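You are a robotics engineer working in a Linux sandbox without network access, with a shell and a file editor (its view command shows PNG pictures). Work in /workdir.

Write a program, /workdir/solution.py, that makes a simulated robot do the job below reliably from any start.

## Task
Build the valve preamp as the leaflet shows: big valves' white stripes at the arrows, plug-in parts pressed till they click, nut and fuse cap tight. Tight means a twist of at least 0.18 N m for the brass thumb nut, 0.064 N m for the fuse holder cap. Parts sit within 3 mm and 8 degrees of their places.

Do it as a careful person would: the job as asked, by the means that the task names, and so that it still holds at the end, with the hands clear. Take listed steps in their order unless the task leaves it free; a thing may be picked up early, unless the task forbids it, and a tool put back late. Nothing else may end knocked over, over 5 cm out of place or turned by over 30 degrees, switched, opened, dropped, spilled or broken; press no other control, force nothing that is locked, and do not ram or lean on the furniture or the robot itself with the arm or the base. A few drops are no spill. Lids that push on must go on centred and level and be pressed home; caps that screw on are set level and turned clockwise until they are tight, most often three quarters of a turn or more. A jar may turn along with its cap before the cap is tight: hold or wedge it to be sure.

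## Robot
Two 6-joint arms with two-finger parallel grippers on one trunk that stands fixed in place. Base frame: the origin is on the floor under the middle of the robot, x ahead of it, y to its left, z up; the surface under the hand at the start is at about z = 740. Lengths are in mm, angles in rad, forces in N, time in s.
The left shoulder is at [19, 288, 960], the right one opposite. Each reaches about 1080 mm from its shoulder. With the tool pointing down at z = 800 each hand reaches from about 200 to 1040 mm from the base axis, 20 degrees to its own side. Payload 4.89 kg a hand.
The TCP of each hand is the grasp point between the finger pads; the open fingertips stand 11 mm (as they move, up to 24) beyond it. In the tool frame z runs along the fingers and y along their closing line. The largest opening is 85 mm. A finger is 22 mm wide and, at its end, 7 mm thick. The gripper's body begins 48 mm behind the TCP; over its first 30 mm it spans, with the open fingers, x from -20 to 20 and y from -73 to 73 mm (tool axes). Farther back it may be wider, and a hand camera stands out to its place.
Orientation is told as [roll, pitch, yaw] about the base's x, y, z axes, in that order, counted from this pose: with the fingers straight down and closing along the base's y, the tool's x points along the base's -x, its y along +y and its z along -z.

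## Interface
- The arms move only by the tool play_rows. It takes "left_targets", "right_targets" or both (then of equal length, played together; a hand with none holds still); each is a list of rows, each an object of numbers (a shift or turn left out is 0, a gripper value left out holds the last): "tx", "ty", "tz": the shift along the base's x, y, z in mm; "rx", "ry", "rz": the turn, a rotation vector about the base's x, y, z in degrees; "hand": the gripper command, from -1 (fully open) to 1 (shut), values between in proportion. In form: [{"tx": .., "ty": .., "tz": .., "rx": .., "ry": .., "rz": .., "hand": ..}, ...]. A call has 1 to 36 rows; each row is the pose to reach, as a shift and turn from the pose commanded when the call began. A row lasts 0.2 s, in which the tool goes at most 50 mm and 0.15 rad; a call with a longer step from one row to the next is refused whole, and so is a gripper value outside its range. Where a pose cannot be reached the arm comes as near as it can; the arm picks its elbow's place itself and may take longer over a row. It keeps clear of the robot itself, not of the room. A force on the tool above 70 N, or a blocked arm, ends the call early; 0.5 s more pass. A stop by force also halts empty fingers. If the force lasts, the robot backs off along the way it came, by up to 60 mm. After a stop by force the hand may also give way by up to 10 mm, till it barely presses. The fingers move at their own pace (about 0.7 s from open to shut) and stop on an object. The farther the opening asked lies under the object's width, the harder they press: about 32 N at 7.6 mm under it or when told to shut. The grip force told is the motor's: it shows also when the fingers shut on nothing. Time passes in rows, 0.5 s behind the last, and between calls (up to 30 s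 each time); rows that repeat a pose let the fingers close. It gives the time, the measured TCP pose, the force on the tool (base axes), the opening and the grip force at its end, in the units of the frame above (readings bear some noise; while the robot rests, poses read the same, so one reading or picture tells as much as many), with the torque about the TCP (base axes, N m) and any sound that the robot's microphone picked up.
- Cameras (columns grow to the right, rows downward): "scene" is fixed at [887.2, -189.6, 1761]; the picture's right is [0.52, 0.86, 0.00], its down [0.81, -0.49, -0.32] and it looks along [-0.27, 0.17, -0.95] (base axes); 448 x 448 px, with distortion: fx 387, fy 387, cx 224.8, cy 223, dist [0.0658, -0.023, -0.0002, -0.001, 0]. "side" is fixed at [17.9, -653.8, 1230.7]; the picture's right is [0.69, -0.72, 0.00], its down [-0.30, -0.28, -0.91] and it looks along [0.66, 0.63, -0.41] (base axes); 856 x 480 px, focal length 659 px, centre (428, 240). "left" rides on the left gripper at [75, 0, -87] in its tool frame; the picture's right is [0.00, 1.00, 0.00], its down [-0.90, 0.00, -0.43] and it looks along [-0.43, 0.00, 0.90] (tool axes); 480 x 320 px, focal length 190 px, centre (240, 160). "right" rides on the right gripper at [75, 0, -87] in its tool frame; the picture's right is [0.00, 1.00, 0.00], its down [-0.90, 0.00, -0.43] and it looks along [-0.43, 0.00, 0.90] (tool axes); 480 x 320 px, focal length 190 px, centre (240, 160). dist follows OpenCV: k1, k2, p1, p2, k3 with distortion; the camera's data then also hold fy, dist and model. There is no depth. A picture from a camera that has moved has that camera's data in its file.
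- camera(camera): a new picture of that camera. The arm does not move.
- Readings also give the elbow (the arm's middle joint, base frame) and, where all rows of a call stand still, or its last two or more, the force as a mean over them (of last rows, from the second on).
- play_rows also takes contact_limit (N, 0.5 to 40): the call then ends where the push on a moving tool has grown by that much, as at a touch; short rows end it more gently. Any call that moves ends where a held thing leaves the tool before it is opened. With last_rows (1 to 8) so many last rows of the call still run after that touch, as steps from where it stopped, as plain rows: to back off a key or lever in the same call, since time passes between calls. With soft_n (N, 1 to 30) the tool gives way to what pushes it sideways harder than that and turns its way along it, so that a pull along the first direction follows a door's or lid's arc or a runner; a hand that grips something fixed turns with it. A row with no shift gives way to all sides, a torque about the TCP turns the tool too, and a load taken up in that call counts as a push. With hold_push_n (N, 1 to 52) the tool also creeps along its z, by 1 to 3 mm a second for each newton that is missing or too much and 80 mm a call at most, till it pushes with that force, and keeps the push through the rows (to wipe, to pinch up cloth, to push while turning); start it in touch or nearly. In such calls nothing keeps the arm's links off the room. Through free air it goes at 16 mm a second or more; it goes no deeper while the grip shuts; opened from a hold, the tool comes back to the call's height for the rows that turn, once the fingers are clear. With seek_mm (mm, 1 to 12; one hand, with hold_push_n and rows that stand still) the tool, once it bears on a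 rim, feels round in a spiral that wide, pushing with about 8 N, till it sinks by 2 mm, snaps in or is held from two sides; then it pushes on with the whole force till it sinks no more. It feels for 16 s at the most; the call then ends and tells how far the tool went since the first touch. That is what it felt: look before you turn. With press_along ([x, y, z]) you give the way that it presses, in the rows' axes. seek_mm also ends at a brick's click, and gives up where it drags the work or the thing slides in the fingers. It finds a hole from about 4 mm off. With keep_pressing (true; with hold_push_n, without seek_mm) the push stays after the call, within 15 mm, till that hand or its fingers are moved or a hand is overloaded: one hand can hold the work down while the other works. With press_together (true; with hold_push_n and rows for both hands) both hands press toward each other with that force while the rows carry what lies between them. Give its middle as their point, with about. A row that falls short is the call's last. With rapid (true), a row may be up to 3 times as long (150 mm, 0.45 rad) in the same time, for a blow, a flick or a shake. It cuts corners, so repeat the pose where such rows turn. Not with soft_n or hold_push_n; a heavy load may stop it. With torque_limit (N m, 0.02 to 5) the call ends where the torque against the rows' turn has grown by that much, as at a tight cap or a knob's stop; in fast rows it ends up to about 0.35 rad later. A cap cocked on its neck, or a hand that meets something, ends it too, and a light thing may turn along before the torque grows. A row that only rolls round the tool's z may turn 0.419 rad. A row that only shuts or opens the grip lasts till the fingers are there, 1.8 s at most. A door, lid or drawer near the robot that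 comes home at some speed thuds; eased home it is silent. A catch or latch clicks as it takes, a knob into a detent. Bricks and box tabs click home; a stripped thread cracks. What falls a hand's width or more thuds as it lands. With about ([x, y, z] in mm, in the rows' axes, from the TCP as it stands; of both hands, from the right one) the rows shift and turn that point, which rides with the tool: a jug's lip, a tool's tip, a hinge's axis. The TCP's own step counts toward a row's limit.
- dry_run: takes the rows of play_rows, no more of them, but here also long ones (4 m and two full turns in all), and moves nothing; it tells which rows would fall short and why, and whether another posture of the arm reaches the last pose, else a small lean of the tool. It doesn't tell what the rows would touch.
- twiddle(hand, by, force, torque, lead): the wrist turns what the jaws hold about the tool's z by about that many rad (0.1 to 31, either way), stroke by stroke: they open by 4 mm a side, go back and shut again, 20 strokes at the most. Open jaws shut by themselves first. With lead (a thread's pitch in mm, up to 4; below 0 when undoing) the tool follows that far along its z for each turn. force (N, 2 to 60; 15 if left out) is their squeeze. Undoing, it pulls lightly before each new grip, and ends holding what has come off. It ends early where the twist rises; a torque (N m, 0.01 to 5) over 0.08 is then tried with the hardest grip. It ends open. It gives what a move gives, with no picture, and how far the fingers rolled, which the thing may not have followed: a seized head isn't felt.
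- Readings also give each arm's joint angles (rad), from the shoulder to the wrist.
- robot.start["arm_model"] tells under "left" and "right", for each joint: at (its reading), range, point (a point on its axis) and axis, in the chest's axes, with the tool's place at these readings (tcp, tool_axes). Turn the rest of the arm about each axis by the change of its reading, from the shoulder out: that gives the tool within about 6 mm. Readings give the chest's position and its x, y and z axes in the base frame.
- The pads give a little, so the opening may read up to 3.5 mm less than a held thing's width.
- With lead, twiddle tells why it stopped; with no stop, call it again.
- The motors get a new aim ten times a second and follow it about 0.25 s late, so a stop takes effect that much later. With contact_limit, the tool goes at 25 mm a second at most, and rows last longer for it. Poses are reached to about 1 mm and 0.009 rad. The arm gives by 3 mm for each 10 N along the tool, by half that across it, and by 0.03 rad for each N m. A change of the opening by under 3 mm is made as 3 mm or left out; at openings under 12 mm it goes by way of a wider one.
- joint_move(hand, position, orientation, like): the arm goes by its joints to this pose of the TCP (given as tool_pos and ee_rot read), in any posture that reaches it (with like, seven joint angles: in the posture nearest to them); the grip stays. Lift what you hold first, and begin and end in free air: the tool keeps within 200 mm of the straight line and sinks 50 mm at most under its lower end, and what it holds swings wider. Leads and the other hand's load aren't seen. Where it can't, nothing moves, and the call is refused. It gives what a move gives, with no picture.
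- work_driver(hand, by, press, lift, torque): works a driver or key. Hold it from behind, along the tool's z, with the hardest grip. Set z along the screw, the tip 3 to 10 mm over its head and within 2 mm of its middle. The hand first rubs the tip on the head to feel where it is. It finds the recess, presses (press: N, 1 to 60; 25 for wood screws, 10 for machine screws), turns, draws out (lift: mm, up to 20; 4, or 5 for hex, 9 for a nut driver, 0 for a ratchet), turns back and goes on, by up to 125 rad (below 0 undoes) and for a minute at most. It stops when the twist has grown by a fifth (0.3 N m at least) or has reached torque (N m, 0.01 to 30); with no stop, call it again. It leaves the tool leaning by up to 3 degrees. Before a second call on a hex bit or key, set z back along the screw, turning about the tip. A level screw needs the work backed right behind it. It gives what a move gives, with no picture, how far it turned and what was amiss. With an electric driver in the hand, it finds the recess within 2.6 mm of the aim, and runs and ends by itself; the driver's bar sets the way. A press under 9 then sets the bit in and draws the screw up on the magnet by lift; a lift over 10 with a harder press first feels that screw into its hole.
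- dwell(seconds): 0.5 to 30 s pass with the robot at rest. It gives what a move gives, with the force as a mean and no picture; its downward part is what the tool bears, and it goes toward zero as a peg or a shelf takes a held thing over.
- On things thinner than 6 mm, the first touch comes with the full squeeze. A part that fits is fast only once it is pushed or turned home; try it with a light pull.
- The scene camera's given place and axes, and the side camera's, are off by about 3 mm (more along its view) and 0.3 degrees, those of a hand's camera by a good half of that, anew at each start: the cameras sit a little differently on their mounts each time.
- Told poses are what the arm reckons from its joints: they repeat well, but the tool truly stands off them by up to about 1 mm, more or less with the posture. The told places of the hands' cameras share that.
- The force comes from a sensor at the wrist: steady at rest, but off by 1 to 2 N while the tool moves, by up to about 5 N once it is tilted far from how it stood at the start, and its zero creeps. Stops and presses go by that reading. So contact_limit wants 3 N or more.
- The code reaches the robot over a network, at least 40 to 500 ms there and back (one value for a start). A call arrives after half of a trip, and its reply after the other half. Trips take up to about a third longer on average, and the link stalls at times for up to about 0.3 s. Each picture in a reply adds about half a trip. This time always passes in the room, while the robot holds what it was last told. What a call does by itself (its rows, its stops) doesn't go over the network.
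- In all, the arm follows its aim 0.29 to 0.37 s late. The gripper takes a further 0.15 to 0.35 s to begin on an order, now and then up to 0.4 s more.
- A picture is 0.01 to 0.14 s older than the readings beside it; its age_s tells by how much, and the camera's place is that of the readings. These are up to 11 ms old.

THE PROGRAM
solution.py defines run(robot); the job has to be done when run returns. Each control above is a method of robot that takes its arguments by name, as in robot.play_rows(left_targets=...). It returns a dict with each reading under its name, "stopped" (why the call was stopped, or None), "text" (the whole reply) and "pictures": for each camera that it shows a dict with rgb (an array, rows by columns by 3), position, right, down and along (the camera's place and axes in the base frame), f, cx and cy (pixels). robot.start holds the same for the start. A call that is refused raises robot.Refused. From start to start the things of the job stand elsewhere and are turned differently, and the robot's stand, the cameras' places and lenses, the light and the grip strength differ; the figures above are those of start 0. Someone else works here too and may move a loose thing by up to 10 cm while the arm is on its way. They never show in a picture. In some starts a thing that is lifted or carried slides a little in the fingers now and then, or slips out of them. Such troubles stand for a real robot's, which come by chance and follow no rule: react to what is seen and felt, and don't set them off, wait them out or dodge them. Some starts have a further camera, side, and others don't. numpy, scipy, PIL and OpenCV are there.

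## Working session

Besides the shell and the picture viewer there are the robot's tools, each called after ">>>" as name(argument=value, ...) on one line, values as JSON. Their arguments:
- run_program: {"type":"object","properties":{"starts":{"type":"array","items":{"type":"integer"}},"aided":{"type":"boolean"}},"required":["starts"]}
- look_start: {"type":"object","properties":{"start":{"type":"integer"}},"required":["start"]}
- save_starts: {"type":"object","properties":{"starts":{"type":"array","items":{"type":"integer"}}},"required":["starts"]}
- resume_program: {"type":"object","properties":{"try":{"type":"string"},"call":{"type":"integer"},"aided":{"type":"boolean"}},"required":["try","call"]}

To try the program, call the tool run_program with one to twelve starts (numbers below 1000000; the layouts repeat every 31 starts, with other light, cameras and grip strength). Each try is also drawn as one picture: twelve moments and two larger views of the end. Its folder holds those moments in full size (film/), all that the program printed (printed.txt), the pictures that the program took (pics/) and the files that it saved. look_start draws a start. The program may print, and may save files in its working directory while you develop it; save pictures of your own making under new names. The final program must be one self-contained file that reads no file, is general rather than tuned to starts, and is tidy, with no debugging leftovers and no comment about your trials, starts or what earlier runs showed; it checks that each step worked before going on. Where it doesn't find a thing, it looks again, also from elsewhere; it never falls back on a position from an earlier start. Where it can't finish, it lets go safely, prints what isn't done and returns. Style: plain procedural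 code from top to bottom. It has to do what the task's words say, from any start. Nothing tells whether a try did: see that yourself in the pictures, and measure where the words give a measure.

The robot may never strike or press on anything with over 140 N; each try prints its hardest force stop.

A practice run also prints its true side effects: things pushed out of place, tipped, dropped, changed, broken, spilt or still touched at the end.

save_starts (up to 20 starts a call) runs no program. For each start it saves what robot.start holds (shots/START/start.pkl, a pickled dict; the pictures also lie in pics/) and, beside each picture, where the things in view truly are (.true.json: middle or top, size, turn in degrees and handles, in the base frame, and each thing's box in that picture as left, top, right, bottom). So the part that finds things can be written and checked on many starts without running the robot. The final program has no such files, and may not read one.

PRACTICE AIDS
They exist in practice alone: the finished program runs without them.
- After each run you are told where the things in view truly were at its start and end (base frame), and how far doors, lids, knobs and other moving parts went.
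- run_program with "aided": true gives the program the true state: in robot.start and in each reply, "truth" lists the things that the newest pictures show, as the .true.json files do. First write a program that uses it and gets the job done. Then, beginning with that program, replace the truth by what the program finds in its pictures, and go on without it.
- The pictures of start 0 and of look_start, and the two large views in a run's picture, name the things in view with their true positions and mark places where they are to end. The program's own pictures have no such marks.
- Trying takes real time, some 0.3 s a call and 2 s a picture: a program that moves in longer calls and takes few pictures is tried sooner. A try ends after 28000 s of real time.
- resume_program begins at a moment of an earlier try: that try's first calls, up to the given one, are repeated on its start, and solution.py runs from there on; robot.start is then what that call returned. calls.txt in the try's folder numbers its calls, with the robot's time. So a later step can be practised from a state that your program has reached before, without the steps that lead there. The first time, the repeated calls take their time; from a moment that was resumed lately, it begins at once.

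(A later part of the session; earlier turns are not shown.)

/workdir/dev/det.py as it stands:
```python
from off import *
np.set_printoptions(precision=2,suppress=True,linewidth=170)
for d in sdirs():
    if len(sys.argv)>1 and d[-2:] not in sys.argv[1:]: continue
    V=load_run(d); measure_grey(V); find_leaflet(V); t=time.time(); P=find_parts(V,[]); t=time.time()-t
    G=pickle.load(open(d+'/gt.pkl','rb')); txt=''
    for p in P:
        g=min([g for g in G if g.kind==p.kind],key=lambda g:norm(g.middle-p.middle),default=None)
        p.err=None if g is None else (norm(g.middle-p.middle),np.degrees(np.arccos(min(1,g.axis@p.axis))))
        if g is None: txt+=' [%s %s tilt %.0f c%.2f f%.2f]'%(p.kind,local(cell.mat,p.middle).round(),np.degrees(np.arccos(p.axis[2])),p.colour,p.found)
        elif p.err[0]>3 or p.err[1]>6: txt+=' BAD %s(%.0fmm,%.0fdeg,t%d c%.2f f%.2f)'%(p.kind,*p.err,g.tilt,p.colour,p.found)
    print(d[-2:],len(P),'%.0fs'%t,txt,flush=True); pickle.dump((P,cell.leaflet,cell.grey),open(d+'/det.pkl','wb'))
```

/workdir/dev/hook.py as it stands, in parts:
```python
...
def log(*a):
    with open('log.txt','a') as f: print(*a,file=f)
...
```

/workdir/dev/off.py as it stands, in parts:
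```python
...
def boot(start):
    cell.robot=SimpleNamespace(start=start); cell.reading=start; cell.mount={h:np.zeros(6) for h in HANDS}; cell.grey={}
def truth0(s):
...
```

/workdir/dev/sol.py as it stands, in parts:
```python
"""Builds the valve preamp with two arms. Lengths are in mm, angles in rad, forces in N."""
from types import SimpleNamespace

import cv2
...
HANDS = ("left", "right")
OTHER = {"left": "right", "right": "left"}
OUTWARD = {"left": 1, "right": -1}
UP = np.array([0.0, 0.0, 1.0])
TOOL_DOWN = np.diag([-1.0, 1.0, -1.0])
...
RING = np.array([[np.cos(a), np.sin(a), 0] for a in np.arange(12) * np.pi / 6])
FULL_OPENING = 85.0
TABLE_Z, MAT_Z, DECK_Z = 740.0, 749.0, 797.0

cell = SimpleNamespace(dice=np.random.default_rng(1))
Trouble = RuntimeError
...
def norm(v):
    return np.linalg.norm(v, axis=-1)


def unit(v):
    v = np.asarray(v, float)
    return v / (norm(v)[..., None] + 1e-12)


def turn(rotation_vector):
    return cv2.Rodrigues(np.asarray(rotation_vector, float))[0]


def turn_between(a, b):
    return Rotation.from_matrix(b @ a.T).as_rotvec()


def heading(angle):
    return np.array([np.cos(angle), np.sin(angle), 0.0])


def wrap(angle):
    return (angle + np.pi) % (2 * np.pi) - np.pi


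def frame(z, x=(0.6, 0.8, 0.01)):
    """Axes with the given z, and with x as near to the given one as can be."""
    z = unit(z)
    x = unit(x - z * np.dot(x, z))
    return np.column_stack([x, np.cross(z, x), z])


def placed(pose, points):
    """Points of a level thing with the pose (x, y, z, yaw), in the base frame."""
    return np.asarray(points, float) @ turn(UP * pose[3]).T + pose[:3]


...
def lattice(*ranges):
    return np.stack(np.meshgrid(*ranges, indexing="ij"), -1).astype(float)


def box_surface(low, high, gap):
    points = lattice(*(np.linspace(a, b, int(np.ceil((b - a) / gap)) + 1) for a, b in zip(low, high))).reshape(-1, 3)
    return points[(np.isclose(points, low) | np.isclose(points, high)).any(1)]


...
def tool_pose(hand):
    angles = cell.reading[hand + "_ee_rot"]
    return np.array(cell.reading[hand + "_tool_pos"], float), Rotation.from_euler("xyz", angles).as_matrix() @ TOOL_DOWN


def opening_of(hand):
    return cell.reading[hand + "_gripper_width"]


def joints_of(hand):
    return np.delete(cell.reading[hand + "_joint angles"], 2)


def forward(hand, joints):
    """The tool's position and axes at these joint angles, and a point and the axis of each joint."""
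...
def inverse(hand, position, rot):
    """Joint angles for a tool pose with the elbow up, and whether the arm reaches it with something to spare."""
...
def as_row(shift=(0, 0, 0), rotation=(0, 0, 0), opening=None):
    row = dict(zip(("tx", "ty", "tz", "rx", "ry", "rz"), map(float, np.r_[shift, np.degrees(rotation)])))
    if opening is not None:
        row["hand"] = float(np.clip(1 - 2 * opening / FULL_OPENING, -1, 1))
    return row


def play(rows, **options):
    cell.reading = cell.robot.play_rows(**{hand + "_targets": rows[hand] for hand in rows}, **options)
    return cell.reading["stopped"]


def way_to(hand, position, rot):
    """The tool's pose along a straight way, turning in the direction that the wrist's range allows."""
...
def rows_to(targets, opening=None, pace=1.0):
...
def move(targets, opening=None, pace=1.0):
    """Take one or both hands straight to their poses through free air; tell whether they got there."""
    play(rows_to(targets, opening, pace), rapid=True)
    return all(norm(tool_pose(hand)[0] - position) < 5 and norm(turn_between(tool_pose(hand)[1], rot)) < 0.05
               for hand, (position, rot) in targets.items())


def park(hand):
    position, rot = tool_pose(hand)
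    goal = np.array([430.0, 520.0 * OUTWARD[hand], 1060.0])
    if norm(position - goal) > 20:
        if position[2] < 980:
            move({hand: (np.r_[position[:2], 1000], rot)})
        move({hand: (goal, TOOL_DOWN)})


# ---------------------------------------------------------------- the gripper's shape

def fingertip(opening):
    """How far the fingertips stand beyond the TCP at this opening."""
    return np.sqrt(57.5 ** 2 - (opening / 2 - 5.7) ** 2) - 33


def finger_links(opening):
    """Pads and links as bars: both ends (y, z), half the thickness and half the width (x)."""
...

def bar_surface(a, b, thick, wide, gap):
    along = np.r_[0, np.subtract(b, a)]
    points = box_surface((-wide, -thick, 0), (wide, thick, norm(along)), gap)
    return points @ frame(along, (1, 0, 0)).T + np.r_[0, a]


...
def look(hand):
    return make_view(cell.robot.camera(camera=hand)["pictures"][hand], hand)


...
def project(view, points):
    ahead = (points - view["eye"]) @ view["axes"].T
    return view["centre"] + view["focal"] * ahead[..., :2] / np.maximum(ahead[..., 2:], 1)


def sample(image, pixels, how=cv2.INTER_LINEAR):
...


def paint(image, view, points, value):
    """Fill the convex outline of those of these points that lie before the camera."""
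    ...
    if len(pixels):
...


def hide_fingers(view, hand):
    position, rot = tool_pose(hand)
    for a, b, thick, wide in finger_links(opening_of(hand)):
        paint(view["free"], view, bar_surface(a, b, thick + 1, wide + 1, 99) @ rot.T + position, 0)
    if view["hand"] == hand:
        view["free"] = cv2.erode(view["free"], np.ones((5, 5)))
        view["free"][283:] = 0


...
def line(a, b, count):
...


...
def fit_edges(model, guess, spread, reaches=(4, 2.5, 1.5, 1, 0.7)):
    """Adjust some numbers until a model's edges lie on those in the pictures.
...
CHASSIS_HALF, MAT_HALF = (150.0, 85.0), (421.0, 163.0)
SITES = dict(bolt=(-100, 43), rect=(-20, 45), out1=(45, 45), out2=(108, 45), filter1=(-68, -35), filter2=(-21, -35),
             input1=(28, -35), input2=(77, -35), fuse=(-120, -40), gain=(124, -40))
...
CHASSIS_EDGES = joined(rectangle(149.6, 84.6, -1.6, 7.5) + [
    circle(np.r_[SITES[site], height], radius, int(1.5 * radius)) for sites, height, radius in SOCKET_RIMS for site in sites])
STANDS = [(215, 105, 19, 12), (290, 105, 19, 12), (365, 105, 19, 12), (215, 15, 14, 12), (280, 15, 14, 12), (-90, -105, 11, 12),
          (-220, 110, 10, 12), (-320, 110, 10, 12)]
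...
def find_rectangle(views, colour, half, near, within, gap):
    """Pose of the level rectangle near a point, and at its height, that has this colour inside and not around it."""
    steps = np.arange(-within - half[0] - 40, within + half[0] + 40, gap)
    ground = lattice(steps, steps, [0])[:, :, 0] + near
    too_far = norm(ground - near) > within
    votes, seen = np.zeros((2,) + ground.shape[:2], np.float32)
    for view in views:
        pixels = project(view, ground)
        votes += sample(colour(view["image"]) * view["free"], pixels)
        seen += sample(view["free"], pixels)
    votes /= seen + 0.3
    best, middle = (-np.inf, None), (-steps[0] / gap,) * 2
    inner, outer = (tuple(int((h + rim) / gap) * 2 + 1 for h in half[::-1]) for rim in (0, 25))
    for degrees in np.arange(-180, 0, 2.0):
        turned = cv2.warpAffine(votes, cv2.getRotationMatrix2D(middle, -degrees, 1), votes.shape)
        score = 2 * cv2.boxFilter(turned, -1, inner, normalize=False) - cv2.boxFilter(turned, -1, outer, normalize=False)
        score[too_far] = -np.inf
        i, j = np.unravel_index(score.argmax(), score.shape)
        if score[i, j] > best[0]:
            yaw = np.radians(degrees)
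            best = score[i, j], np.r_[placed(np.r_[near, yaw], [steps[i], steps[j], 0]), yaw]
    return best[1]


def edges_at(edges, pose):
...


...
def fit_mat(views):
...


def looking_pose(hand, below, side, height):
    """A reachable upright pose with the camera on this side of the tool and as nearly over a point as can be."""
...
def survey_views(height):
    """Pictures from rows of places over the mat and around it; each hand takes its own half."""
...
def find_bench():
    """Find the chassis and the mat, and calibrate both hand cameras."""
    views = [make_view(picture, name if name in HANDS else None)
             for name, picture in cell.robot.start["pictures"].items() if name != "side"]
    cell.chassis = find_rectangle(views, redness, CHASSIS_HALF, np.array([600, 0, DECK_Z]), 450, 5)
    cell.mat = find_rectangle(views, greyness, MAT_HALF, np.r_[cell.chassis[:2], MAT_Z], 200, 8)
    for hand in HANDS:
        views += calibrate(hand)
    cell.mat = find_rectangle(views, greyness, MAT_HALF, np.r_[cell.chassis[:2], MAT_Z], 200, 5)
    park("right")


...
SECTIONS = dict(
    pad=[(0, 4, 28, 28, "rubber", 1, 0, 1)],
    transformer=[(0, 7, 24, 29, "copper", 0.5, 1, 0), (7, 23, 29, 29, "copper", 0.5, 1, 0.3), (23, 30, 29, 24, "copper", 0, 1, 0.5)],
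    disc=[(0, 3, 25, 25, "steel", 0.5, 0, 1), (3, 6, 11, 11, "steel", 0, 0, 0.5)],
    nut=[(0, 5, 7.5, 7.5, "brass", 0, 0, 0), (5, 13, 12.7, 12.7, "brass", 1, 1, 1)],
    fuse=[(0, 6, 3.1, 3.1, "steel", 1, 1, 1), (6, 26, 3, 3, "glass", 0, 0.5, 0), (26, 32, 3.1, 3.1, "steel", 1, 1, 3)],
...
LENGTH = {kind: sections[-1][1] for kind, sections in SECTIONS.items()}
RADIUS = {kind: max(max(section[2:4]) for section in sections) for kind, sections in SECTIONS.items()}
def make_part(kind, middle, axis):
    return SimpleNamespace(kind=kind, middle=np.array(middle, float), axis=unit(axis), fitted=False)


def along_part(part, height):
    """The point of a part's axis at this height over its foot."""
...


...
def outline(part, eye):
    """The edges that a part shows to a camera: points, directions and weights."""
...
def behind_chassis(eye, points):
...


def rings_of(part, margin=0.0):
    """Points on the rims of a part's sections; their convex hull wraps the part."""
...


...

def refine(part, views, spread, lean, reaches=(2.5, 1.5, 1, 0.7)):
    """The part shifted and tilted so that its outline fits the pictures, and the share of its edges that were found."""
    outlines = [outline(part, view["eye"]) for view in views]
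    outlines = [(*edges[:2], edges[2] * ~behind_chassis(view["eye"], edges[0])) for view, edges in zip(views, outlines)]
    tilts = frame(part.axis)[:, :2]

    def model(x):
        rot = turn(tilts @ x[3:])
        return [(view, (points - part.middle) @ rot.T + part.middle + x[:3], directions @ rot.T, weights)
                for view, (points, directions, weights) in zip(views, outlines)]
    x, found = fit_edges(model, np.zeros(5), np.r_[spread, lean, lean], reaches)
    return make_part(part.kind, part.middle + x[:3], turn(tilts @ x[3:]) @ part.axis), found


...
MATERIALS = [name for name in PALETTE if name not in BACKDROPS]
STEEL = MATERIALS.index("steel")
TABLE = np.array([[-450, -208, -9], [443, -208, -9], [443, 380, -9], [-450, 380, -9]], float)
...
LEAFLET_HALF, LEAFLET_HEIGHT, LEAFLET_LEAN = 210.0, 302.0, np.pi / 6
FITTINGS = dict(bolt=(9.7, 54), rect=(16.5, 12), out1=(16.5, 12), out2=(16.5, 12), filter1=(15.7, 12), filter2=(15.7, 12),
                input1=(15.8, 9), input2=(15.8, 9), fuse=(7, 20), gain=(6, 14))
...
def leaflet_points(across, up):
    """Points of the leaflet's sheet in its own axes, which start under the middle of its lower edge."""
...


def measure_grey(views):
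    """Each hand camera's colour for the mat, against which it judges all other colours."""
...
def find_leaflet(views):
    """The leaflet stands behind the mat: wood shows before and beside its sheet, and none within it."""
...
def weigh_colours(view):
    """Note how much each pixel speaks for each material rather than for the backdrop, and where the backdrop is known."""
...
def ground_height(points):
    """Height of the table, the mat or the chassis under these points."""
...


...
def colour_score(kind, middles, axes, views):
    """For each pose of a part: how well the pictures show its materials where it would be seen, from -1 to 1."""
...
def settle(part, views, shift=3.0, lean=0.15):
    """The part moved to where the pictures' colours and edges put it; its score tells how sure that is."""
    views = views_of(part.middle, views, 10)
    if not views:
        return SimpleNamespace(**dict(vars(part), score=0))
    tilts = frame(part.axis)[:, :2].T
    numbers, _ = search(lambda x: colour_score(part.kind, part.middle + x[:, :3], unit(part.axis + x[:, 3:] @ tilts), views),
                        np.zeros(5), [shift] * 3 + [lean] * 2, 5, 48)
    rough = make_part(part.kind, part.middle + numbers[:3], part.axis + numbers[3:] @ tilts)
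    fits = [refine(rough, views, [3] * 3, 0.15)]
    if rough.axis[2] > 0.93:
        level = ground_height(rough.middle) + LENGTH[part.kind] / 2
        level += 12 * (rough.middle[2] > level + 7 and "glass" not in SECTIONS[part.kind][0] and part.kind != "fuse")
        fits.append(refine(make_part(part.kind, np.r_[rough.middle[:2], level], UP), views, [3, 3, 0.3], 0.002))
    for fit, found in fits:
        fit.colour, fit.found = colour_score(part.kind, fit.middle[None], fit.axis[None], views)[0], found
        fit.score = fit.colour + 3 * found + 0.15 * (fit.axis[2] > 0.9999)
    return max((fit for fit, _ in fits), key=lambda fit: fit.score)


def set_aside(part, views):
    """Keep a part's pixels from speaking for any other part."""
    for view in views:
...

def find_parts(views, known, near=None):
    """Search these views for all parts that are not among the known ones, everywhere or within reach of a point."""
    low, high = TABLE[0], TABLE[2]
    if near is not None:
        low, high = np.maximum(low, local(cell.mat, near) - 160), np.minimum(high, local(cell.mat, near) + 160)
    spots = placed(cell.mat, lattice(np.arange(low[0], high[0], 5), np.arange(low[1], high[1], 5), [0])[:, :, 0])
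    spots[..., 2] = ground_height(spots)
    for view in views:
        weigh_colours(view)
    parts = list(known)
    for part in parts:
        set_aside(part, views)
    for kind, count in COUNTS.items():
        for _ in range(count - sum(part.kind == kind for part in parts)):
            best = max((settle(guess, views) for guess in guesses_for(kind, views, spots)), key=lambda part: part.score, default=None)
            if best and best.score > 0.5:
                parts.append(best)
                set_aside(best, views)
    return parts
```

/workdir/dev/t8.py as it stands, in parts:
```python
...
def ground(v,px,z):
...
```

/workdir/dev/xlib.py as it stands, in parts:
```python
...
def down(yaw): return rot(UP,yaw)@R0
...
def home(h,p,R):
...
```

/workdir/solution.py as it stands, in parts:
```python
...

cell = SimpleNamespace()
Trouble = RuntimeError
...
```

```bash
cd /workdir; python3 - <<'E'
s=open('src/10_base.py').read()
s=s.replace('''from types import SimpleNamespace
''','''from functools import lru_cache
from itertools import product
from types import SimpleNamespace
''')
s=s.replace('''    cell.reading = cell.robot.play_rows(**{hand + "_targets": rows[hand] for hand in rows}, **options)
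    return cell.reading["stopped"]
''','''    """Play rows for one or both hands and tell why they stopped early. Notices a part that has left the fingers."""
    cell.reading = cell.robot.play_rows(**{hand + "_targets": rows[hand] for hand in rows}, **options)
    for hand, part in list(cell.held.items()):
        if opening_of(hand) < part.width / 2:
            del cell.held[hand]
            cell.last_seen[part.kind] = tool_pose(hand)[0]
            raise Trouble(f"the {part.kind} slipped out of the fingers")
    return cell.reading["stopped"]


def set_grip(hand, opening):
    play({hand: [as_row(opening=opening)]})


def shift_by(hand, shift, step=25, **options):
    count = int(np.ceil(norm(shift) / step + 1e-6))
    return play({hand: [as_row(shift * (i + 1) / count) for i in range(count)]}, **options)
''')
s=s.replace('''    play(rows_to(targets, opening, pace), rapid=True)
''','''    if play(rows_to(targets, opening, pace), rapid=True):
        raise Trouble("a move through free air was stopped")
''')
a=s.index('def park(hand)'); b=s.index('# ---------------------------------------------------------------- the gripper')
s=s[:a]+'''def align(hand, position, rot):
    """Bring the tool to a nearby pose as exactly as the arm can."""
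    for _ in range(3):
        move({hand: (position, rot)}, pace=0.4)
        if norm(tool_pose(hand)[0] - position) < 0.5:
            break


def can_reach(hand, poses):
    start, start_rot = tool_pose(hand)
    poses = [*map(way_to(hand, *poses[0]), np.linspace(0, 1, 9)[1:]), *poses[1:]]
    rows = [as_row(at - start, turn_between(start_rot, rot)) for at, rot in poses]
    return "every row is in reach" in cell.robot.dry_run(**{hand + "_targets": rows})["text"]


def park(hand):
    position, rot = tool_pose(hand)
    goal = np.array([430.0, 520.0 * OUTWARD[hand], 1080.0])
    if norm(position - goal) > 20:
        if position[2] < 980:
            move({hand: (np.r_[position[:2], 1000], rot)})
        move({hand: (goal, TOOL_DOWN)})


'''+s[b:]
s=s.replace("cell = SimpleNamespace(dice=np.random.default_rng(1))","cell = SimpleNamespace()")
a=s.index('def bar_surface')
s=s[:a]+'''def gripper_blocks(opening):
    """Fingers, palm, camera and wrist as blocks in the tool's frame: middle, axes, half sizes, rounding about their z."""
    blocks = []
    for a, b, thick, wide in finger_links(opening):
        along = np.r_[0, np.subtract(b, a)]
        blocks.append((np.r_[0, a] + along / 2, frame(along, (1, 0, 0)), np.array([wide, thick, norm(along) / 2]), 0))
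    body = [((0, 0, -75), (20, 38, 15), 0), ((66, 0, -100), (32, 24, 24), 0), ((0, 0, -110), (0, 0, 38), 40), ((0, 0, -220), (0, 0, 80), 50)]
    return blocks + [(np.array(middle, float), np.eye(3), np.array(half, float), rounding) for middle, half, rounding in body]


def block_surface(block, gap, margin=0.0):
    middle, axes, half, rounding = block
    half = half + margin + [rounding, rounding, 0]
    return box_surface(-half, half, gap) @ axes.T + middle
'''
open('src/10_base.py','w').write(s)
s=open('src/20_pictures.py').read()
s=s.replace('''    for a, b, thick, wide in finger_links(opening_of(hand)):
        paint(view["free"], view, bar_surface(a, b, thick + 1, wide + 1, 99) @ rot.T + position, 0)
''','''    for block in gripper_blocks(opening_of(hand))[:10]:
        paint(view["free"], view, block_surface(block, 99, 1) @ rot.T + position, 0)
''')
open('src/20_pictures.py','w').write(s)
s=open('src/40_parts.py').read()
s=s.replace("axis=unit(axis), fitted=False)","axis=unit(axis), missed=False)")
a=s.index('def refine(')
s=s[:a]+'''def refine(part, views, spread, lean, reaches=(2.5, 1.5, 1, 0.7), axes=np.eye(3)):
    """The part shifted and tilted so that its outline fits the pictures, and the share of its edges that were found.

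    spread is how far it may shift along these axes; lean is how far it may tilt about their y, and across that.
    """
    outlines = [outline(part, view["eye"]) for view in views]
    outlines = [(*edges[:2], edges[2] * ~behind_chassis(view["eye"], edges[0])) for view, edges in zip(views, outlines)]
    tilts = frame(part.axis, axes[:, 1] + 1e-4)[:, :2]

    def model(x):
        rot = turn(tilts @ x[3:5])
        return [(shifted(view, x[5:]), (points - part.middle) @ rot.T + part.middle + axes @ x[:3], directions @ rot.T, weights)
                for view, (points, directions, weights) in zip(views, outlines)]
    slack = [1.0] * 3 * any("foreign" in view for view in views)
    x, found = fit_edges(model, np.zeros(5 + len(slack)), np.r_[spread, np.broadcast_to(lean, 2), slack], reaches)
    fit = make_part(part.kind, part.middle + axes @ x[:3], turn(tilts @ x[3:5]) @ part.axis)
    fit.views = [shifted(view, x[5:]) for view in views] if slack else None
    return fit, found


def shifted(view, shift):
    """One arm does not know the other's place exactly, so its camera may be shifted in a fit to what the other holds."""
    return dict(view, eye=view["eye"] + shift @ view["axes"]) if "foreign" in view else view


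def moved(part, rot, shift):
    return SimpleNamespace(**dict(vars(part), middle=rot @ part.middle + shift, axis=rot @ part.axis))


def flipped(part):
    return SimpleNamespace(**dict(vars(part), axis=-part.axis))
'''
open('src/40_parts.py','w').write(s)
s=open('src/50_finding.py').read()
s=s.replace('''    for fit, found in fits:
        fit.colour''','''    elif rough.axis[2] < 0.3:
        fits.append(refine(flipped(rough), views, [3] * 3, 0.15))
    for fit, found in fits:
        fit.colour''')
s=s.replace('''    for view in views:
        weigh_colours(view)
    parts = list(known)
    for part in parts:
        set_aside(part, views)
''','''    parts = []
    for part in known:
        set_aside(part, views)
''')
s=s.replace("sum(part.kind == kind for part in parts)","sum(part.kind == kind for part in known + parts)")
s=s.replace("if best and best.score > 0.5:","if best and best.score > SURE and best.found > 0.2:")
s=s.replace('''STEEL = MATERIALS''','''SURE = 0.8
STEEL = MATERIALS''')
s=s.replace('''"""Search these views for all parts that are not among the known ones, everywhere or within reach of a point."""''','''"""Search these views for the parts that are not among the known ones, everywhere or around a point."""''')
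open('src/50_finding.py','w').write(s)
s=open('src/30_bench.py').read()
s=s.replace('''    cell.mat = find_rectangle(views, greyness, MAT_HALF, np.r_[cell.chassis[:2], MAT_Z], 200, 5)
    park("right")
''','''    cell.mat = find_rectangle(views, greyness, MAT_HALF, np.r_[cell.chassis[:2], MAT_Z], 200, 5)
''')
open('src/30_bench.py','w').write(s)
s=open('dev/off.py').read()
s=s.replace("cell.grey={}","cell.grey={}; cell.dice=np.random.default_rng(1); cell.held={}; cell.last_seen={}; cell.seated=[]; cell.loose=[]")
open('dev/off.py','w').write(s)
s=open('dev/det.py').read()
s=s.replace("t=time.time(); P=","[weigh_colours(v) for v in V]; t=time.time(); P=")
open('dev/det.py','w').write(s)
E
cat > src/60_room.py <<'E'


# ---------------------------------------------------------------- room to move

# Heights over the chassis: of a seated part's foot, and of the rim that its foot passes on the way there.
SEATING = dict(pad=(0, 54), transformer=(4, 54), disc=(34, 54), nut=(39.5, 54), fuse=(0, 19), cap=(12, 19), rectifier=(1, 12),
               output=(1, 12), capacitor=(0, 12), small=(2, 9), knob=(4, 14), shield=(0, 58))


def seated_part(kind, site):
    return make_part(kind, placed(cell.chassis, [*SITES[site], SEATING[kind][0] + LENGTH[kind] / 2]), UP)


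def seated_parts():
    return [seated_part(kind, site) for kind, site in cell.seated]


def held_part(hand):
    position, rot = tool_pose(hand)
    return moved(cell.held[hand], rot, position)


@lru_cache(maxsize=None)
def revolved(profile):
    """Points about 3 mm apart on the surface that a profile of heights and radii sweeps about the z axis."""
    rings = []
    for a, b in zip(profile, profile[1:]):
        for height, radius in np.linspace(a, b, int(norm(np.subtract(b, a)) / 3) + 2):
            rings += [radius * heading(angle) + height * UP for angle in np.linspace(0, 2 * np.pi, int(radius * 2) + 1, endpoint=False)]
    return np.array(rings)


def part_surface(part):
    profile = [(0, 0)] + [pair for h0, h1, r0, r1, *_ in SECTIONS[part.kind] for pair in ((h0, r0), (h1, r1))] + [(LENGTH[part.kind], 0)]
    return revolved(tuple(profile)) @ frame(part.axis).T + along_part(part, 0)


def obstacles(without=None):
    """Points on everything that stands on the table, but for one part."""
    chassis = [box_surface((-150, -85, -48), (150, 85, 0), 4)]
    chassis += [revolved(((0, radius), (height, radius), (height, 0))) + [*SITES[site], 0] for site, (radius, height) in FITTINGS.items()]
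    stands = [revolved(((0, radius), (height, radius), (height, 0))) + [u, v, 0] for u, v, radius, height in STANDS]
    sheet = leaflet_points(*lattice(np.linspace(-1, 1, 60) * (LEAFLET_HALF + 3), np.linspace(-5, LEAFLET_HEIGHT, 40)).reshape(-1, 2).T)
    parts = [part_surface(part) for part in cell.loose + seated_parts() if part is not without]
    return np.concatenate([placed(cell.chassis, np.concatenate(chassis)), placed(cell.mat, np.concatenate(stands)),
                           placed(cell.leaflet, sheet - [0, 4, 0])] + parts)


def room_for(position, rot, blocks, cloud):
    """The least distance, up to 30 mm, between blocks that ride with the tool and the points of a cloud or the ground."""
    points = (cloud - position) @ rot
    points = points[(np.abs(points[:, 0]) < 130) & (np.abs(points[:, 1]) < 110) & (points[:, 2] < 150)]
    room = 30.0
    for middle, axes, half, rounding in blocks:
        near = points[np.abs(points[:, 2] - middle[2]) < np.abs(axes[2]) @ half + rounding + room]
        beyond = np.abs((near - middle) @ axes) - half
        aside = np.hypot(*np.maximum(beyond[:, :2], 0).T) + np.minimum(beyond[:, :2].max(1), 0) - rounding
        gaps = np.hypot(np.maximum(aside, 0), np.maximum(beyond[:, 2], 0)) + np.minimum(np.maximum(aside, beyond[:, 2]), 0)
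        room = gaps.min(initial=room)
    tips = np.concatenate([middle + CORNERS * half @ axes.T for middle, axes, half, _ in blocks[:2]]) @ rot.T + position
    return min(room, 3 * (tips[:, 2] - ground_height(tips)).min() + 3)


def arm_fits(hand, position, rot, cloud):
    """Whether the arm reaches this pose with its wrist and forearm well clear of everything."""
    joints, reached = inverse(hand, position, rot)
    points = forward(hand, joints)[2]
    links = np.vstack([points[4], np.linspace(points[3], points[2], 5)])
    return reached and links[:, 2].min() > MAT_Z + 90 and min(norm(cloud - link).min() for link in links) > 85


def travel(hand, position, rot, opening=None):
    """Take a hand, and what it holds, to a pose in free air: straight if there is room, else up, across and down."""
    cloud, (start, start_rot) = obstacles(), tool_pose(hand)
    blocks = gripper_blocks(opening_of(hand)) + gripper_blocks(opening or opening_of(hand))[:10]
    if hand in cell.held:
        part = cell.held[hand]
        blocks.append((part.middle, frame(part.axis), np.array([0, 0, LENGTH[part.kind] / 2]), RADIUS[part.kind]))
    way = way_to(hand, position, rot)
    count = 2 + int(norm(position - start) / 20 + norm(turn_between(start_rot, rot)) / 0.3)
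    rots = [way(share)[1] for share in np.linspace(0, 1, count)]
    needed = min(22, min(room_for(*pose, blocks, cloud) for pose in ((start, start_rot), (position, rot))) - 2)
    for height in (0, 860, 900, 940, 980, 1030, 1080):
        first, last = (np.r_[end[:2], max(end[2], height)] for end in (start, position))
        if all(room_for(*pose, blocks, cloud) > (needed if height == 0 else 22) for pose in zip(np.linspace(first, last, count), rots)):
            break
    pace = 0.7 if hand in cell.held else 1.0
    if first[2] > start[2] + 1:
        move({hand: (first, start_rot)}, pace=pace)
    if last[2] > position[2] + 1:
        move({hand: (last, rot)}, opening, pace)
    return move({hand: (position, rot)}, opening, pace)
E
sed -i 's/^FULL_OPENING = 85.0/CORNERS = np.array(list(product((-1.0, 1.0), repeat=3)))\nFULL_OPENING = 85.0/' src/10_base.py
cat > src/70_taking.py <<'E'


# ---------------------------------------------------------------- keeping track of the loose parts

def look_at_table(hand):
    view = look(hand)
    weigh_colours(view)
    return view


def look_around(hand, point, along):
    """Three close pictures of a point: from before and behind it in this direction, and from one side."""
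    park(OTHER[hand])
    cloud, blocks, views = obstacles(), gripper_blocks(FULL_OPENING), []
    side = unit(np.cross(along, UP))
    side, along = side * np.sign(side @ tool_pose(hand)[1][:, 0] + 1e-6), unit(along * [1, 1, 0])
    for ahead, aside in ((-90, 20), (90, 20), (0, 95)):
        poses = [looking_pose(hand, point + ahead * along + aside * side, side, height) for height in (850, 880, 910, 945, 1000, 1070)]
        travel(hand, *next((pose for pose in poses if room_for(*pose, blocks, cloud) > 25), poses[-1]), FULL_OPENING)
        views.append(look_at_table(hand))
    return views


def update_parts(views, point=None):
    """Check the loose parts around a point against new pictures, and look for those that are no longer where they were."""
    for i, part in enumerate(cell.loose):
        if not part.missed and (point is None or norm(part.middle - point) < 110):
            fit = settle(part, views, 2, 0.08)
            if fit.score > SURE:
                cell.loose[i] = fit
            else:
                part.missed, cell.last_seen[part.kind] = True, part.middle
    known = [part for part in cell.loose if not part.missed] + seated_parts() + [held_part(hand) for hand in cell.held]
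    found = find_parts(views, known, point)
    for part in found:
        stale = [old for old in cell.loose if old.missed and old.kind == part.kind][:1]
        cell.loose = [old for old in cell.loose if not any(old is other for other in stale)] + [part]


def loose_parts(kind):
    return [part for part in cell.loose if part.kind == kind and not part.missed]


def hand_for(point):
    return "left" if point[1] > 0 else "right"


def survey(height):
    for hand in HANDS:
        park(hand)
    views = survey_views(height)
    for view in views:
        weigh_colours(view)
    update_parts(views)


def search_for(kind):
    """Look for a part around where it was last seen, and then all over the table."""
    if kind in cell.last_seen:
        point = np.r_[cell.last_seen.pop(kind)[:2], MAT_Z]
        hand, views = hand_for(point), []
        park(OTHER[hand])
        for offset in RING[::2] * 110:
            travel(hand, *looking_pose(hand, point + offset, heading(cell.mat[3]), 945), FULL_OPENING)
            views.append(look_at_table(hand))
        update_parts(views, point)
    for height in (945, 1000):
        if not loose_parts(kind):
            survey(height)
    if not loose_parts(kind):
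        raise Trouble(f"the {kind} was not found")


# ---------------------------------------------------------------- taking a part

# For a grip from the top: the part's width and how far the fingertips may reach down it.
# For a grip from the side, which leaves the top free for the other hand: heights over the foot, with the widths there.
GRIPS = dict(pad=(56, (5, 3), ()), transformer=(56.5, (22, 17), ((4, 57),)), disc=(50, (9, 6), ()), nut=(25, (11, 8), ((-3, 25),)),
             fuse=(6.3, (10,), ((7, 6.3),)), cap=(22, (15, 11), ((-1, 22),)), rectifier=(32, (22,), ((21.5, 30.5), (65, 42))),
             output=(28.2, (26, 20), ((21.5, 30.5), (44, 28.2))), capacitor=(24.4, (18, 13), ((10, 24.4), (3, 24.4))),
             small=(20.8, (24, 19), ((18, 20.8), (13, 20.8))), shield=(28.5, (20, 14), ((24, 28.5), (10, 28.5))),
             knob=(29, (13, 9), ((-4, 29),)))


def grip_at(part, height, rot, width, inset, gap, cost):
    """A grip with the part's axis, at this height, so far in from the fingertips; the open fingers leave this gap."""
    position = along_part(part, height) - rot[:, 2] * (fingertip(width) - inset)
    return SimpleNamespace(position=position, rot=rot, width=width, opening=min(width + 2 * gap, FULL_OPENING), gap=gap, cost=cost)


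def top_grips(part, slants, reference=(1, 0, 0), count=24):
    width, depths, _ = GRIPS[part.kind]
    for angle, slant, (rank, depth), gap in product(np.arange(count) * 2 * np.pi / count, slants, enumerate(depths), (7, 4.5, 3)):
        rot = frame(-part.axis, reference) @ turn(UP * angle) @ turn([0, slant, 0])
        yield grip_at(part, LENGTH[part.kind] - depth + 4, rot, width, 4, gap, 1.2 * rank + 7 * abs(slant))


def side_grips(part):
    for roll, slant, way, (rank, (height, width)), inset, gap in product(
            np.radians([0, -12, 12, -25, 25, -38, 38]), np.radians([0, -12, 12, -25, -38]), (-1, 1),
            enumerate(GRIPS[part.kind][2]), (9, 4.5), (7, 4.5, 3)):
        across = turn(part.axis * roll) @ frame(part.axis, -UP)[:, 0]
        rot = frame(across * np.cos(slant) - part.axis * np.sin(slant), way * part.axis)
        yield grip_at(part, height, rot, width, min(inset, width / 2 - 0.5), gap, 3 + 0.7 * rank + 4 * abs(slant) + 0.8 * (inset < 9))


def rate_grips(grips, cloud):
    """The grips from best to worst, by the room that they leave the fingers."""
    blocks = lru_cache(maxsize=None)(gripper_blocks)
    for grip in grips:
        grip.room = min(room_for(grip.position, grip.rot, blocks(grip.opening), cloud), grip.gap)
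        grip.merit = 1.5 * min(grip.room, 3.5) + 0.5 * grip.room - grip.cost
    return sorted(grips, key=lambda grip: -grip.merit)


def backed_off(position, rot, distance):
    return position - rot[:, 2] * distance, rot


def plan_grip(part):
    """The best grip on a loose part that one of the arms can take."""
    grips = list(top_grips(part, np.radians([0, -12, 12, -24, 24, -35, 35]))) if part.axis[2] > 0.4 else []
    grips += list(side_grips(part)) if part.axis[2] < 0.8 else []
    grips = [grip for grip in grips if grip.rot[2, 2] < -0.68]
    for grip in grips:
        grip.cost += 3 * np.arccos(min(1, -grip.rot[2, 2])) + 0.1 * (grip.rot[:, 0] @ unit(part.middle * [1, 1, 0]))
    cloud, refused = obstacles(part), []
    for grip in rate_grips(grips, cloud[norm(cloud - part.middle) < 380]):
        for hand in (hand_for(part.middle), OTHER[hand_for(part.middle)]):
            poses = [backed_off(grip.position, grip.rot, 60), (grip.position, grip.rot)]
            like_refused = any(hand == other and norm(rot[:, 2] - grip.rot[:, 2]) < 0.05 and rot[:, 0] @ grip.rot[:, 0] > 0.5
                               for other, rot in refused)
            if not like_refused and all(arm_fits(hand, *pose, cloud) for pose in poses):
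                park(OTHER[hand])
                if can_reach(hand, poses):
                    grip.hand = hand
                    return grip
                refused.append((hand, grip.rot))
    raise Trouble(f"the {part.kind} is out of reach")


def close_on(hand, part, grip):
    """Go straight in from where the hand stands, feeling for anything in the way, and shut the fingers on the part."""
    for _ in range(2):
        shift_by(hand, grip.position - tool_pose(hand)[0], contact_limit=6)
        short = (grip.position - tool_pose(hand)[0]) @ grip.rot[:, 2]
        if short < 2.5 or force_along(hand) > 3:
            break
    if short < 4:
        relax(hand)
        set_grip(hand, 0)
    if short >= 4 or abs(opening_of(hand) - grip.width) > 4.5:
        set_grip(hand, grip.opening)
        shift_by(hand, -50 * grip.rot[:, 2])
        raise Trouble(f"the {part.kind} was not gripped")
    position, rot = tool_pose(hand)
    held = moved(part, rot.T, -rot.T @ position)
    held.middle, held.axis = held.middle * [1, 0, 1], unit(held.axis * [1, 0, 1])
    held.width, held.stripe = opening_of(hand), None
    cell.held[hand] = held


def force_along(hand):
    return -np.dot(cell.reading[hand + "_wrist_force"], tool_pose(hand)[1][:, 2])


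def relax(hand):
    """Draw back until the tool barely presses."""
    if force_along(hand) > 3:
        shift_by(hand, -0.3 * (force_along(hand) - 1) * tool_pose(hand)[1][:, 2])


def pick_up(kind):
    """Take a loose part of this kind, after a close look at where it is now; gives the hand that holds it."""
    if not loose_parts(kind):
        search_for(kind)
    part = max(loose_parts(kind), key=lambda part: min(cKDTree(obstacles(part)).query(part_surface(part))[0].min(), 12) + 5 * part.axis[2])
    point, hand = part.middle, hand_for(part.middle)
    views = look_around(hand, point, part.axis if part.axis[2] < 0.8 else heading(cell.mat[3] + np.pi / 2))
    update_parts(views, point)
    part = min(loose_parts(kind), key=lambda part: norm(part.middle - point), default=None)
    if part is None or norm(part.middle - point) > 25:
        raise Trouble(f"the {kind} has moved")
    grip = plan_grip(part)
    hand = grip.hand
    reach = max((part_surface(part) - grip.position) @ -grip.rot[:, 2]) + fingertip(grip.opening)
    travel(hand, *backed_off(grip.position, grip.rot, reach + 22), grip.opening)
    view = look_at_table(hand)
    fit, found = refine(part, [view], [1.5, 1.5, 0.5], 0.02)
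    if colour_score(kind, fit.middle[None], fit.axis[None], [view])[0] + 3 * found < 0.5 or norm(fit.middle - part.middle) > 4:
        raise Trouble(f"the {kind} has moved")
    close_on(hand, part, grip)
    cell.loose = [other for other in cell.loose if other is not part]
    cell.held[hand].origin = grip
    shift_by(hand, 60 * UP, 12)
    return hand


def put_back(hand):
    """Set down what a hand holds where it was first taken."""
    part, grip = cell.held[hand], cell.held[hand].origin
    park(OTHER[hand])
    travel(hand, grip.position + 60 * UP, grip.rot)
    shift_by(hand, grip.position - tool_pose(hand)[0], contact_limit=5)
    cell.loose.append(held_part(hand))
    let_go(hand, grip.opening, 60)


def let_go(hand, opening, distance):
    relax(hand)
    del cell.held[hand]
    set_grip(hand, opening)
    shift_by(hand, -distance * tool_pose(hand)[1][:, 2])
E
cat > src/75_in_hand.py <<'E'


# ---------------------------------------------------------------- a part in the hand

def slanting(hand):
    """The direction of a hand's fingers when the two hands meet."""
    return unit([0, -OUTWARD[hand], -1])


def meeting_point():
    """A place over the front of the mat where the two hands can meet, just clear of what stands there."""
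    point = np.clip(placed(cell.mat, [0, -90, 0]), (470, -100, 0), (620, 100, 2000))
    cloud = obstacles()
    return np.r_[point[:2], cloud[norm(cloud[:, :2] - point[:2]) < 130, 2].max(initial=830) + 100]


def held_by_top(hand):
    return cell.held[hand].axis[2] < -0.7


def carried_along(view, before, after):
    """The view as it would be had the camera gone along with a tool from one pose to another."""
    rot = after[1] @ before[1].T
    return dict(view, eye=after[0] + rot @ (view["eye"] - before[0]), axes=view["axes"] @ rot.T)


def refit_held(hand, views, spread):
    """Fit the held part to pictures of it. The pads keep it midway between them, so it is loose only in their plane."""
    position, rot = tool_pose(hand)
    part = held_part(hand)
    starts = [make_part(part.kind, part.middle + rot @ [x, 0, z], part.axis) for x, z in ((0, 0), (spread, 0), (-spread, 0), (0, spread), (0, -spread))]
    fit, found = max((refine(start, views, [spread, 0.4, spread], [0.04 * spread, 0.01], (4, 2.5, 1.5, 1, 0.7), rot) for start in starts),
                     key=lambda fit: fit[1] - 0.004 * norm(fit[0].middle - part.middle))
    if found > 0.18:
        in_tool = moved(fit, rot.T, -rot.T @ position)
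        cell.held[hand].middle, cell.held[hand].axis = in_tool.middle, in_tool.axis
    return fit, found


def stripe_of(part, views):
    """The direction from a big valve's axis to the white stripe on its base."""
    angles, axes = np.radians(np.arange(360)), frame(part.axis)
    outward = np.array([heading(angle) for angle in angles]) @ axes.T
    points = np.array([along_part(part, height) + 15.4 * outward for height in np.linspace(14, 29, 8)])
    total, weight = np.zeros((2, 360))
    for view in views:
        colours = sample(view["image"], project(view, points)).min(2)
        facing = np.maximum((unit(view["eye"] - points[4]) * outward).sum(1) - 0.3, 0)
        bright = np.log(np.median(colours, 0) + 15)
        band = np.mean([np.roll(bright, k) for k in range(-7, 8)], 0)
        total += facing * (band - np.maximum(np.roll(band, 19), np.roll(band, -19)))
        weight += facing
    contrast = total / (weight + 0.1)
    near = (contrast.argmax() + np.arange(-8, 9)) % 360
    return unit(np.maximum(contrast[near] - 0.6 * contrast.max(), 0) @ outward[near]), contrast.max()


def show(hand):
    """Turn the held part before the other hand's camera to see how it sits in the fingers."""
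    watcher, part, point = OTHER[hand], cell.held[hand], meeting_point()
    way, towards = slanting(hand), slanting(watcher)
    position = point - way * part.middle[2]
    rots = [frame(way, towards) @ turn(UP * angle) for angle in np.radians([45, 135, 225, 315])]
    rots = sorted((rot for rot in rots if inverse(hand, position, rot)[1]), key=lambda rot: inverse(hand, position, rot)[0][5])
    if abs(joints_of(hand)[5] - inverse(hand, position, rots[0])[0][5]) > np.pi:
        rots.reverse()
    station = point - towards * (norm(part_surface(part)[:, :2]).max() + 35), frame(towards, way)
    if norm(tool_pose(watcher)[0] - point) < 330:
        move({watcher: backed_off(*station, 100)}, FULL_OPENING)
    travel(hand, position, rots[0])
    travel(watcher, *backed_off(*station, 100), FULL_OPENING)
    move({watcher: station})
    shots = []
    for rot in rots:
        move({hand: (position, rot)})
        view = look(watcher)
        hide_fingers(view, hand)
        shots.append((dict(view, foreign=True), tool_pose(hand)))
    views = [carried_along(view, pose, tool_pose(hand)) for view, pose in shots]
    fit, found = refit_held(hand, views, 3)
    move({watcher: backed_off(*station, 100)})
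    if found <= 0.18:
        raise Trouble(f"the {part.kind} could not be made out in the fingers")
    if part.kind in ("rectifier", "output") and held_by_top(hand):
        stripe, contrast = stripe_of(fit, fit.views)
        if contrast < 0.25:
            raise Trouble(f"the stripe of the {part.kind} was not seen")
        part.stripe = stripe @ tool_pose(hand)[1]


def hand_over(giver):
    """Let the other hand take a part, held from the side, by its top; gives that hand."""
    taker, point, held = OTHER[giver], meeting_point(), cell.held[giver]
    rot = frame(-slanting(taker), slanting(giver)) @ frame(held.axis, UP).T
    if not move({giver: (point - rot @ held.middle, rot)}, pace=0.7):
        raise Trouble("the hands could not meet")
    position, rot = tool_pose(giver)
    part = held_part(giver)
    cloud = np.concatenate([block_surface(block, 3) for block in gripper_blocks(opening_of(giver))[:-1]]) @ rot.T + position
    grips = list(top_grips(part, [0], slanting(giver), 4))
    for grip in grips:
        grip.cost += 1 - grip.rot[:, 0] @ tool_pose(taker)[1][:, 0]
    grip = next(grip for grip in rate_grips(grips, cloud) if inverse(taker, grip.position, grip.rot)[1])
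    move({taker: backed_off(grip.position, grip.rot, 110)}, grip.opening)
    move({taker: backed_off(grip.position, grip.rot, 35)})
    close_on(taker, part, grip)
    let_go(giver, held.width + 14, 110)
    return taker
E
cat > src/80_fitting.py <<'E'


# ---------------------------------------------------------------- putting a part in its place

PLUG_IN = ("rectifier", "output", "capacitor", "small", "knob", "shield")
TALL = ("fuse", "rectifier", "output", "capacitor", "small", "shield")
TIGHT = dict(nut=0.26, cap=0.085)


def relocate_chassis(view):
    """Fit the chassis to a picture taken over it, leaving out what the parts cover; tell whether it was still there."""
    view = dict(view, free=view["free"].copy())
    for part in seated_parts() + [held_part(hand) for hand in cell.held]:
        paint(view["free"], view, rings_of(part, 2), 0)
    pose, found = fit_edges(lambda x: [(view, *edges_at(CHASSIS_EDGES, x))], cell.chassis, (2, 2, 0.05, 0.01), (3, 2, 1.5, 1, 0.7))
    if found > 0.3:
        cell.chassis = pose
    return found > 0.3


def pose_over(hand, site, height, yaw):
    """The tool's pose that holds its part upright with the foot this high over a site, turned to this yaw."""
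    part = cell.held[hand]
    rot = frame(UP, heading(yaw)) @ frame(part.axis, (1, 0, 0) if part.stripe is None else part.stripe).T
    return placed(cell.chassis, [*SITES[site], height]) - rot @ along_part(part, 0), rot


def choose_yaw(hand, site):
    """The yaw at which to seat the held part: a big valve's stripe has to face the arrow, any other wants room."""
    part, cloud = cell.held[hand], obstacles()
    cloud = cloud[norm(cloud - placed(cell.chassis, [*SITES[site], 0]) - UP * 60) > 0]
    if part.stripe is None:
        yaws, costs = cell.chassis[3] + np.arange(24) * np.pi / 12, np.zeros(24)
    else:
        yaws, costs = cell.chassis[3] - np.pi / 2 + np.array([0, 0.25, -0.25]), np.array([0, 20, 20])
    poses = [pose_over(hand, site, SEATING[part.kind][0] + 6, yaw) for yaw in yaws]
    blocks = gripper_blocks(part.width + 12)
    merits = [min(room_for(*pose, blocks, cloud), 12) - 0.3 * abs(inverse(hand, *pose)[0][5]) for pose in poses] - costs
    for i in np.argsort(-merits):
        if arm_fits(hand, *poses[i], cloud) and can_reach(hand, [(poses[i][0] + 80 * UP, poses[i][1]), poses[i]]):
            return yaws[i]
    raise Trouble(f"the place of the {part.kind} is out of reach")


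def foot_height(hand):
    return along_part(held_part(hand), 0)[2] - DECK_Z


def heard_click():
    return any(word in line for line in cell.reading["text"].split("\n") if line.startswith("heard") for word in ("snap", "click"))


def lower(hand, height):
    """Lower the held part until its foot is at this height or bears on something; tell whether it clicked."""
    for _ in range(3):
        shift_by(hand, UP * (height - foot_height(hand)), contact_limit=4)
        if heard_click() or foot_height(hand) < height + 1 or force_along(hand) > 2:
            break
    return heard_click()


def push(hand, force, rows, **options):
    play({hand: [as_row()] * rows}, hold_push_n=force, press_along=[0, 0, -1], **options)
    return heard_click()


def bring_to_site(hand, site):
    """Hold the part just over the rim of its site, as judged from a picture of both; gives the yaw."""
    kind = cell.held[hand].kind
    park(OTHER[hand])
    yaw = choose_yaw(hand, site)
    travel(hand, *pose_over(hand, site, SEATING[kind][1] + 28, yaw))
    view = look(hand)
    if not relocate_chassis(view):
        cell.chassis_moved = True
        raise Trouble("the chassis has moved")
    if kind not in TALL:
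        refit_held(hand, [view], 1.5)
    align(hand, *pose_over(hand, site, SEATING[kind][1] + 4, yaw))
    return yaw


def regrip(hand, site, angle):
    """Leave the part standing in its socket and take it anew with the wrist turned by this angle."""
    part, stripe = held_part(hand), tool_pose(hand)[1] @ cell.held[hand].stripe
    position, rot = tool_pose(hand)
    rot = frame(-UP, turn(UP * angle) @ rot[:, 0])
    grip = grip_at(part, LENGTH[part.kind] - GRIPS[part.kind][1][0] + 4, rot, part.width, 4, 6, 0)
    let_go(hand, grip.opening, 40)
    move({hand: backed_off(grip.position, rot, 40)})
    close_on(hand, part, grip)
    cell.held[hand].stripe = stripe @ tool_pose(hand)[1]


def seat(hand, site):
    """Lower the held part into its site, feeling for the way in where it bears on the rim, and press it home."""
    kind = cell.held[hand].kind
    goal = dict(nut=48, cap=15).get(kind, SEATING[kind][0])
    yaw = bring_to_site(hand, site)
    clicked = lower(hand, goal - 1)
    for _ in range(2):
        if not clicked and foot_height(hand) > goal + 4.5:
            clicked = push(hand, 9, 5, seek_mm=4) or lower(hand, goal - 1)
    inside = foot_height(hand) < goal + (7 if kind in PLUG_IN else 4.5)
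    if inside and cell.held[hand].stripe is not None and abs(wrap(yaw - cell.chassis[3] + np.pi / 2)) > 0.1:
        regrip(hand, site, OUTWARD[hand] * np.sign(joints_of(hand)[5]) * -np.pi / 2)
        move({hand: pose_over(hand, site, foot_height(hand) + 1, cell.chassis[3] - np.pi / 2)}, pace=0.3)
    for force in (24, 28, 32):
        if kind in PLUG_IN and inside and not clicked:
            clicked = push(hand, force, 9)
    if not inside or (kind in PLUG_IN and not clicked):
        shift_by(hand, UP * (SEATING[kind][1] + 30 - foot_height(hand)), 10)
        raise Trouble(f"the {kind} did not go home")
    let_go(hand, cell.held[hand].width + 12, 25 + LENGTH[kind] - cell.held[hand].middle[2])
    cell.seated.append((kind, site))


def roll(hand, angle, step, **options):
    """Turn the tool clockwise about its own axis."""
    count, axis = int(np.ceil(abs(angle) / step)), tool_pose(hand)[1][:, 2]
    return play({hand: [as_row(rotation=axis * angle * (i + 1) / count) for i in range(count)]}, **options)


def take_upright(hand, kind, site, height):
    """Stand the open fingers round a nut or a cap on its thread, with the wrist wound back for a long stroke."""
    width, depths, _ = GRIPS[kind]
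    position = placed(cell.chassis, [*SITES[site], height + LENGTH[kind] - depths[0] + fingertip(width)])
    joints = inverse(hand, position, TOOL_DOWN)[0]
    rot = frame(-UP, forward(hand, np.r_[joints[:5], 2.7 * OUTWARD[hand]])[1][:, 0])
    travel(hand, position + 45 * UP, rot, width + 12)
    relocate_chassis(look(hand))
    position[:2] = placed(cell.chassis, [*SITES[site], 0])[:2]
    align(hand, position + 20 * UP, rot)
    shift_by(hand, position - tool_pose(hand)[0], contact_limit=5)


def tighten_nut(hand):
    """Run the nut down in long strokes, then turn it slowly until it takes the twist."""
    width = GRIPS["nut"][0]
    take_upright(hand, "nut", "bolt", 48)
    start = tool_pose(hand)[0]
    for stroke in range(16):
        set_grip(hand, 0)
        if abs(opening_of(hand) - width) > 3:
            break
        stopped = roll(hand, 5.2, 0.4, hold_push_n=3, torque_limit=0.1)
        set_grip(hand, width + 11)
        roll(hand, OUTWARD[hand] * joints_of(hand)[5] - 2.7, 0.4)
        shift_by(hand, (start - tool_pose(hand)[0]) * [1, 1, 0])
        if stopped and stroke > 1:
            set_grip(hand, 0)
            if roll(hand, 1.0, 0.03, torque_limit=TIGHT["nut"]):
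                return True
    return False


def tighten_cap(hand):
    take_upright(hand, "cap", "fuse", 15)
    for _ in range(3):
        cell.reading = cell.robot.twiddle(hand=hand, by=14, force=15, torque=TIGHT["cap"], lead=1.0)
        if cell.reading["stopped"] and "rose to the torque" in cell.reading["stopped"]:
            return True
    return False


def tighten(hand, kind):
    tight = tighten_nut(hand) if kind == "nut" else tighten_cap(hand)
    set_grip(hand, GRIPS[kind][0] + 14)
    shift_by(hand, 50 * UP)
    if not tight:
        raise Trouble(f"the {kind} did not come tight")


def looks_seated(hand, kind, site):
    part = seated_part(kind, site)
    fit, found = refine(part, [look(hand)], [1.5, 1.5, 1.5], 0.01)
    return found > 0.2 and norm(fit.middle - part.middle) < 3


def install(kind, site):
    if (kind, site) not in cell.seated:
        hand = next(iter(cell.held), None) or pick_up(kind)
        if not held_by_top(hand):
            show(hand)
            hand = hand_over(hand)
        if kind in TALL:
            show(hand)
        seat(hand, site)
        cell.worker = hand
    if kind in TIGHT:
        tighten(cell.worker, kind)
    looks_seated(cell.worker, kind, site)
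E
cat > src/90_job.py <<'E'


# ---------------------------------------------------------------- the job

STEPS = [("pad", "bolt"), ("transformer", "bolt"), ("disc", "bolt"), ("nut", "bolt"), ("fuse", "fuse"), ("cap", "fuse"),
         ("rectifier", "rect"), ("output", "out1"), ("output", "out2"), ("capacitor", "filter1"), ("capacitor", "filter2"),
         ("small", "input1"), ("small", "input2"), ("knob", "gain"), ("shield", "input1"), ("shield", "input2")]


def take_stock():
    find_bench()
    park("right")
    views = survey_views(915)
    fit_mat(views)
    measure_grey(views)
    find_leaflet(views)
    for view in views:
        weigh_colours(view)
    update_parts(views)


def run(robot):
    vars(cell).update(robot=robot, reading=robot.start, dice=np.random.default_rng(1), mount={hand: np.zeros(6) for hand in HANDS},
                      grey={}, loose=[], seated=[], held={}, last_seen={})
    take_stock()
    for kind, site in STEPS:
        for _ in range(5):
            try:
                install(kind, site)
                break
            except Trouble as trouble:
                print(trouble)
        else:
            print("not done:", kind)
            break
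    for hand in HANDS:
        park(hand)
E
python3 build.py; python3 -m pyflakes dev/sol.py 2>&1 | head; wc dev/sol.py
```

```text
python3.13: No module named pyflakes
 1499  9498 73725 dev/sol.py
```

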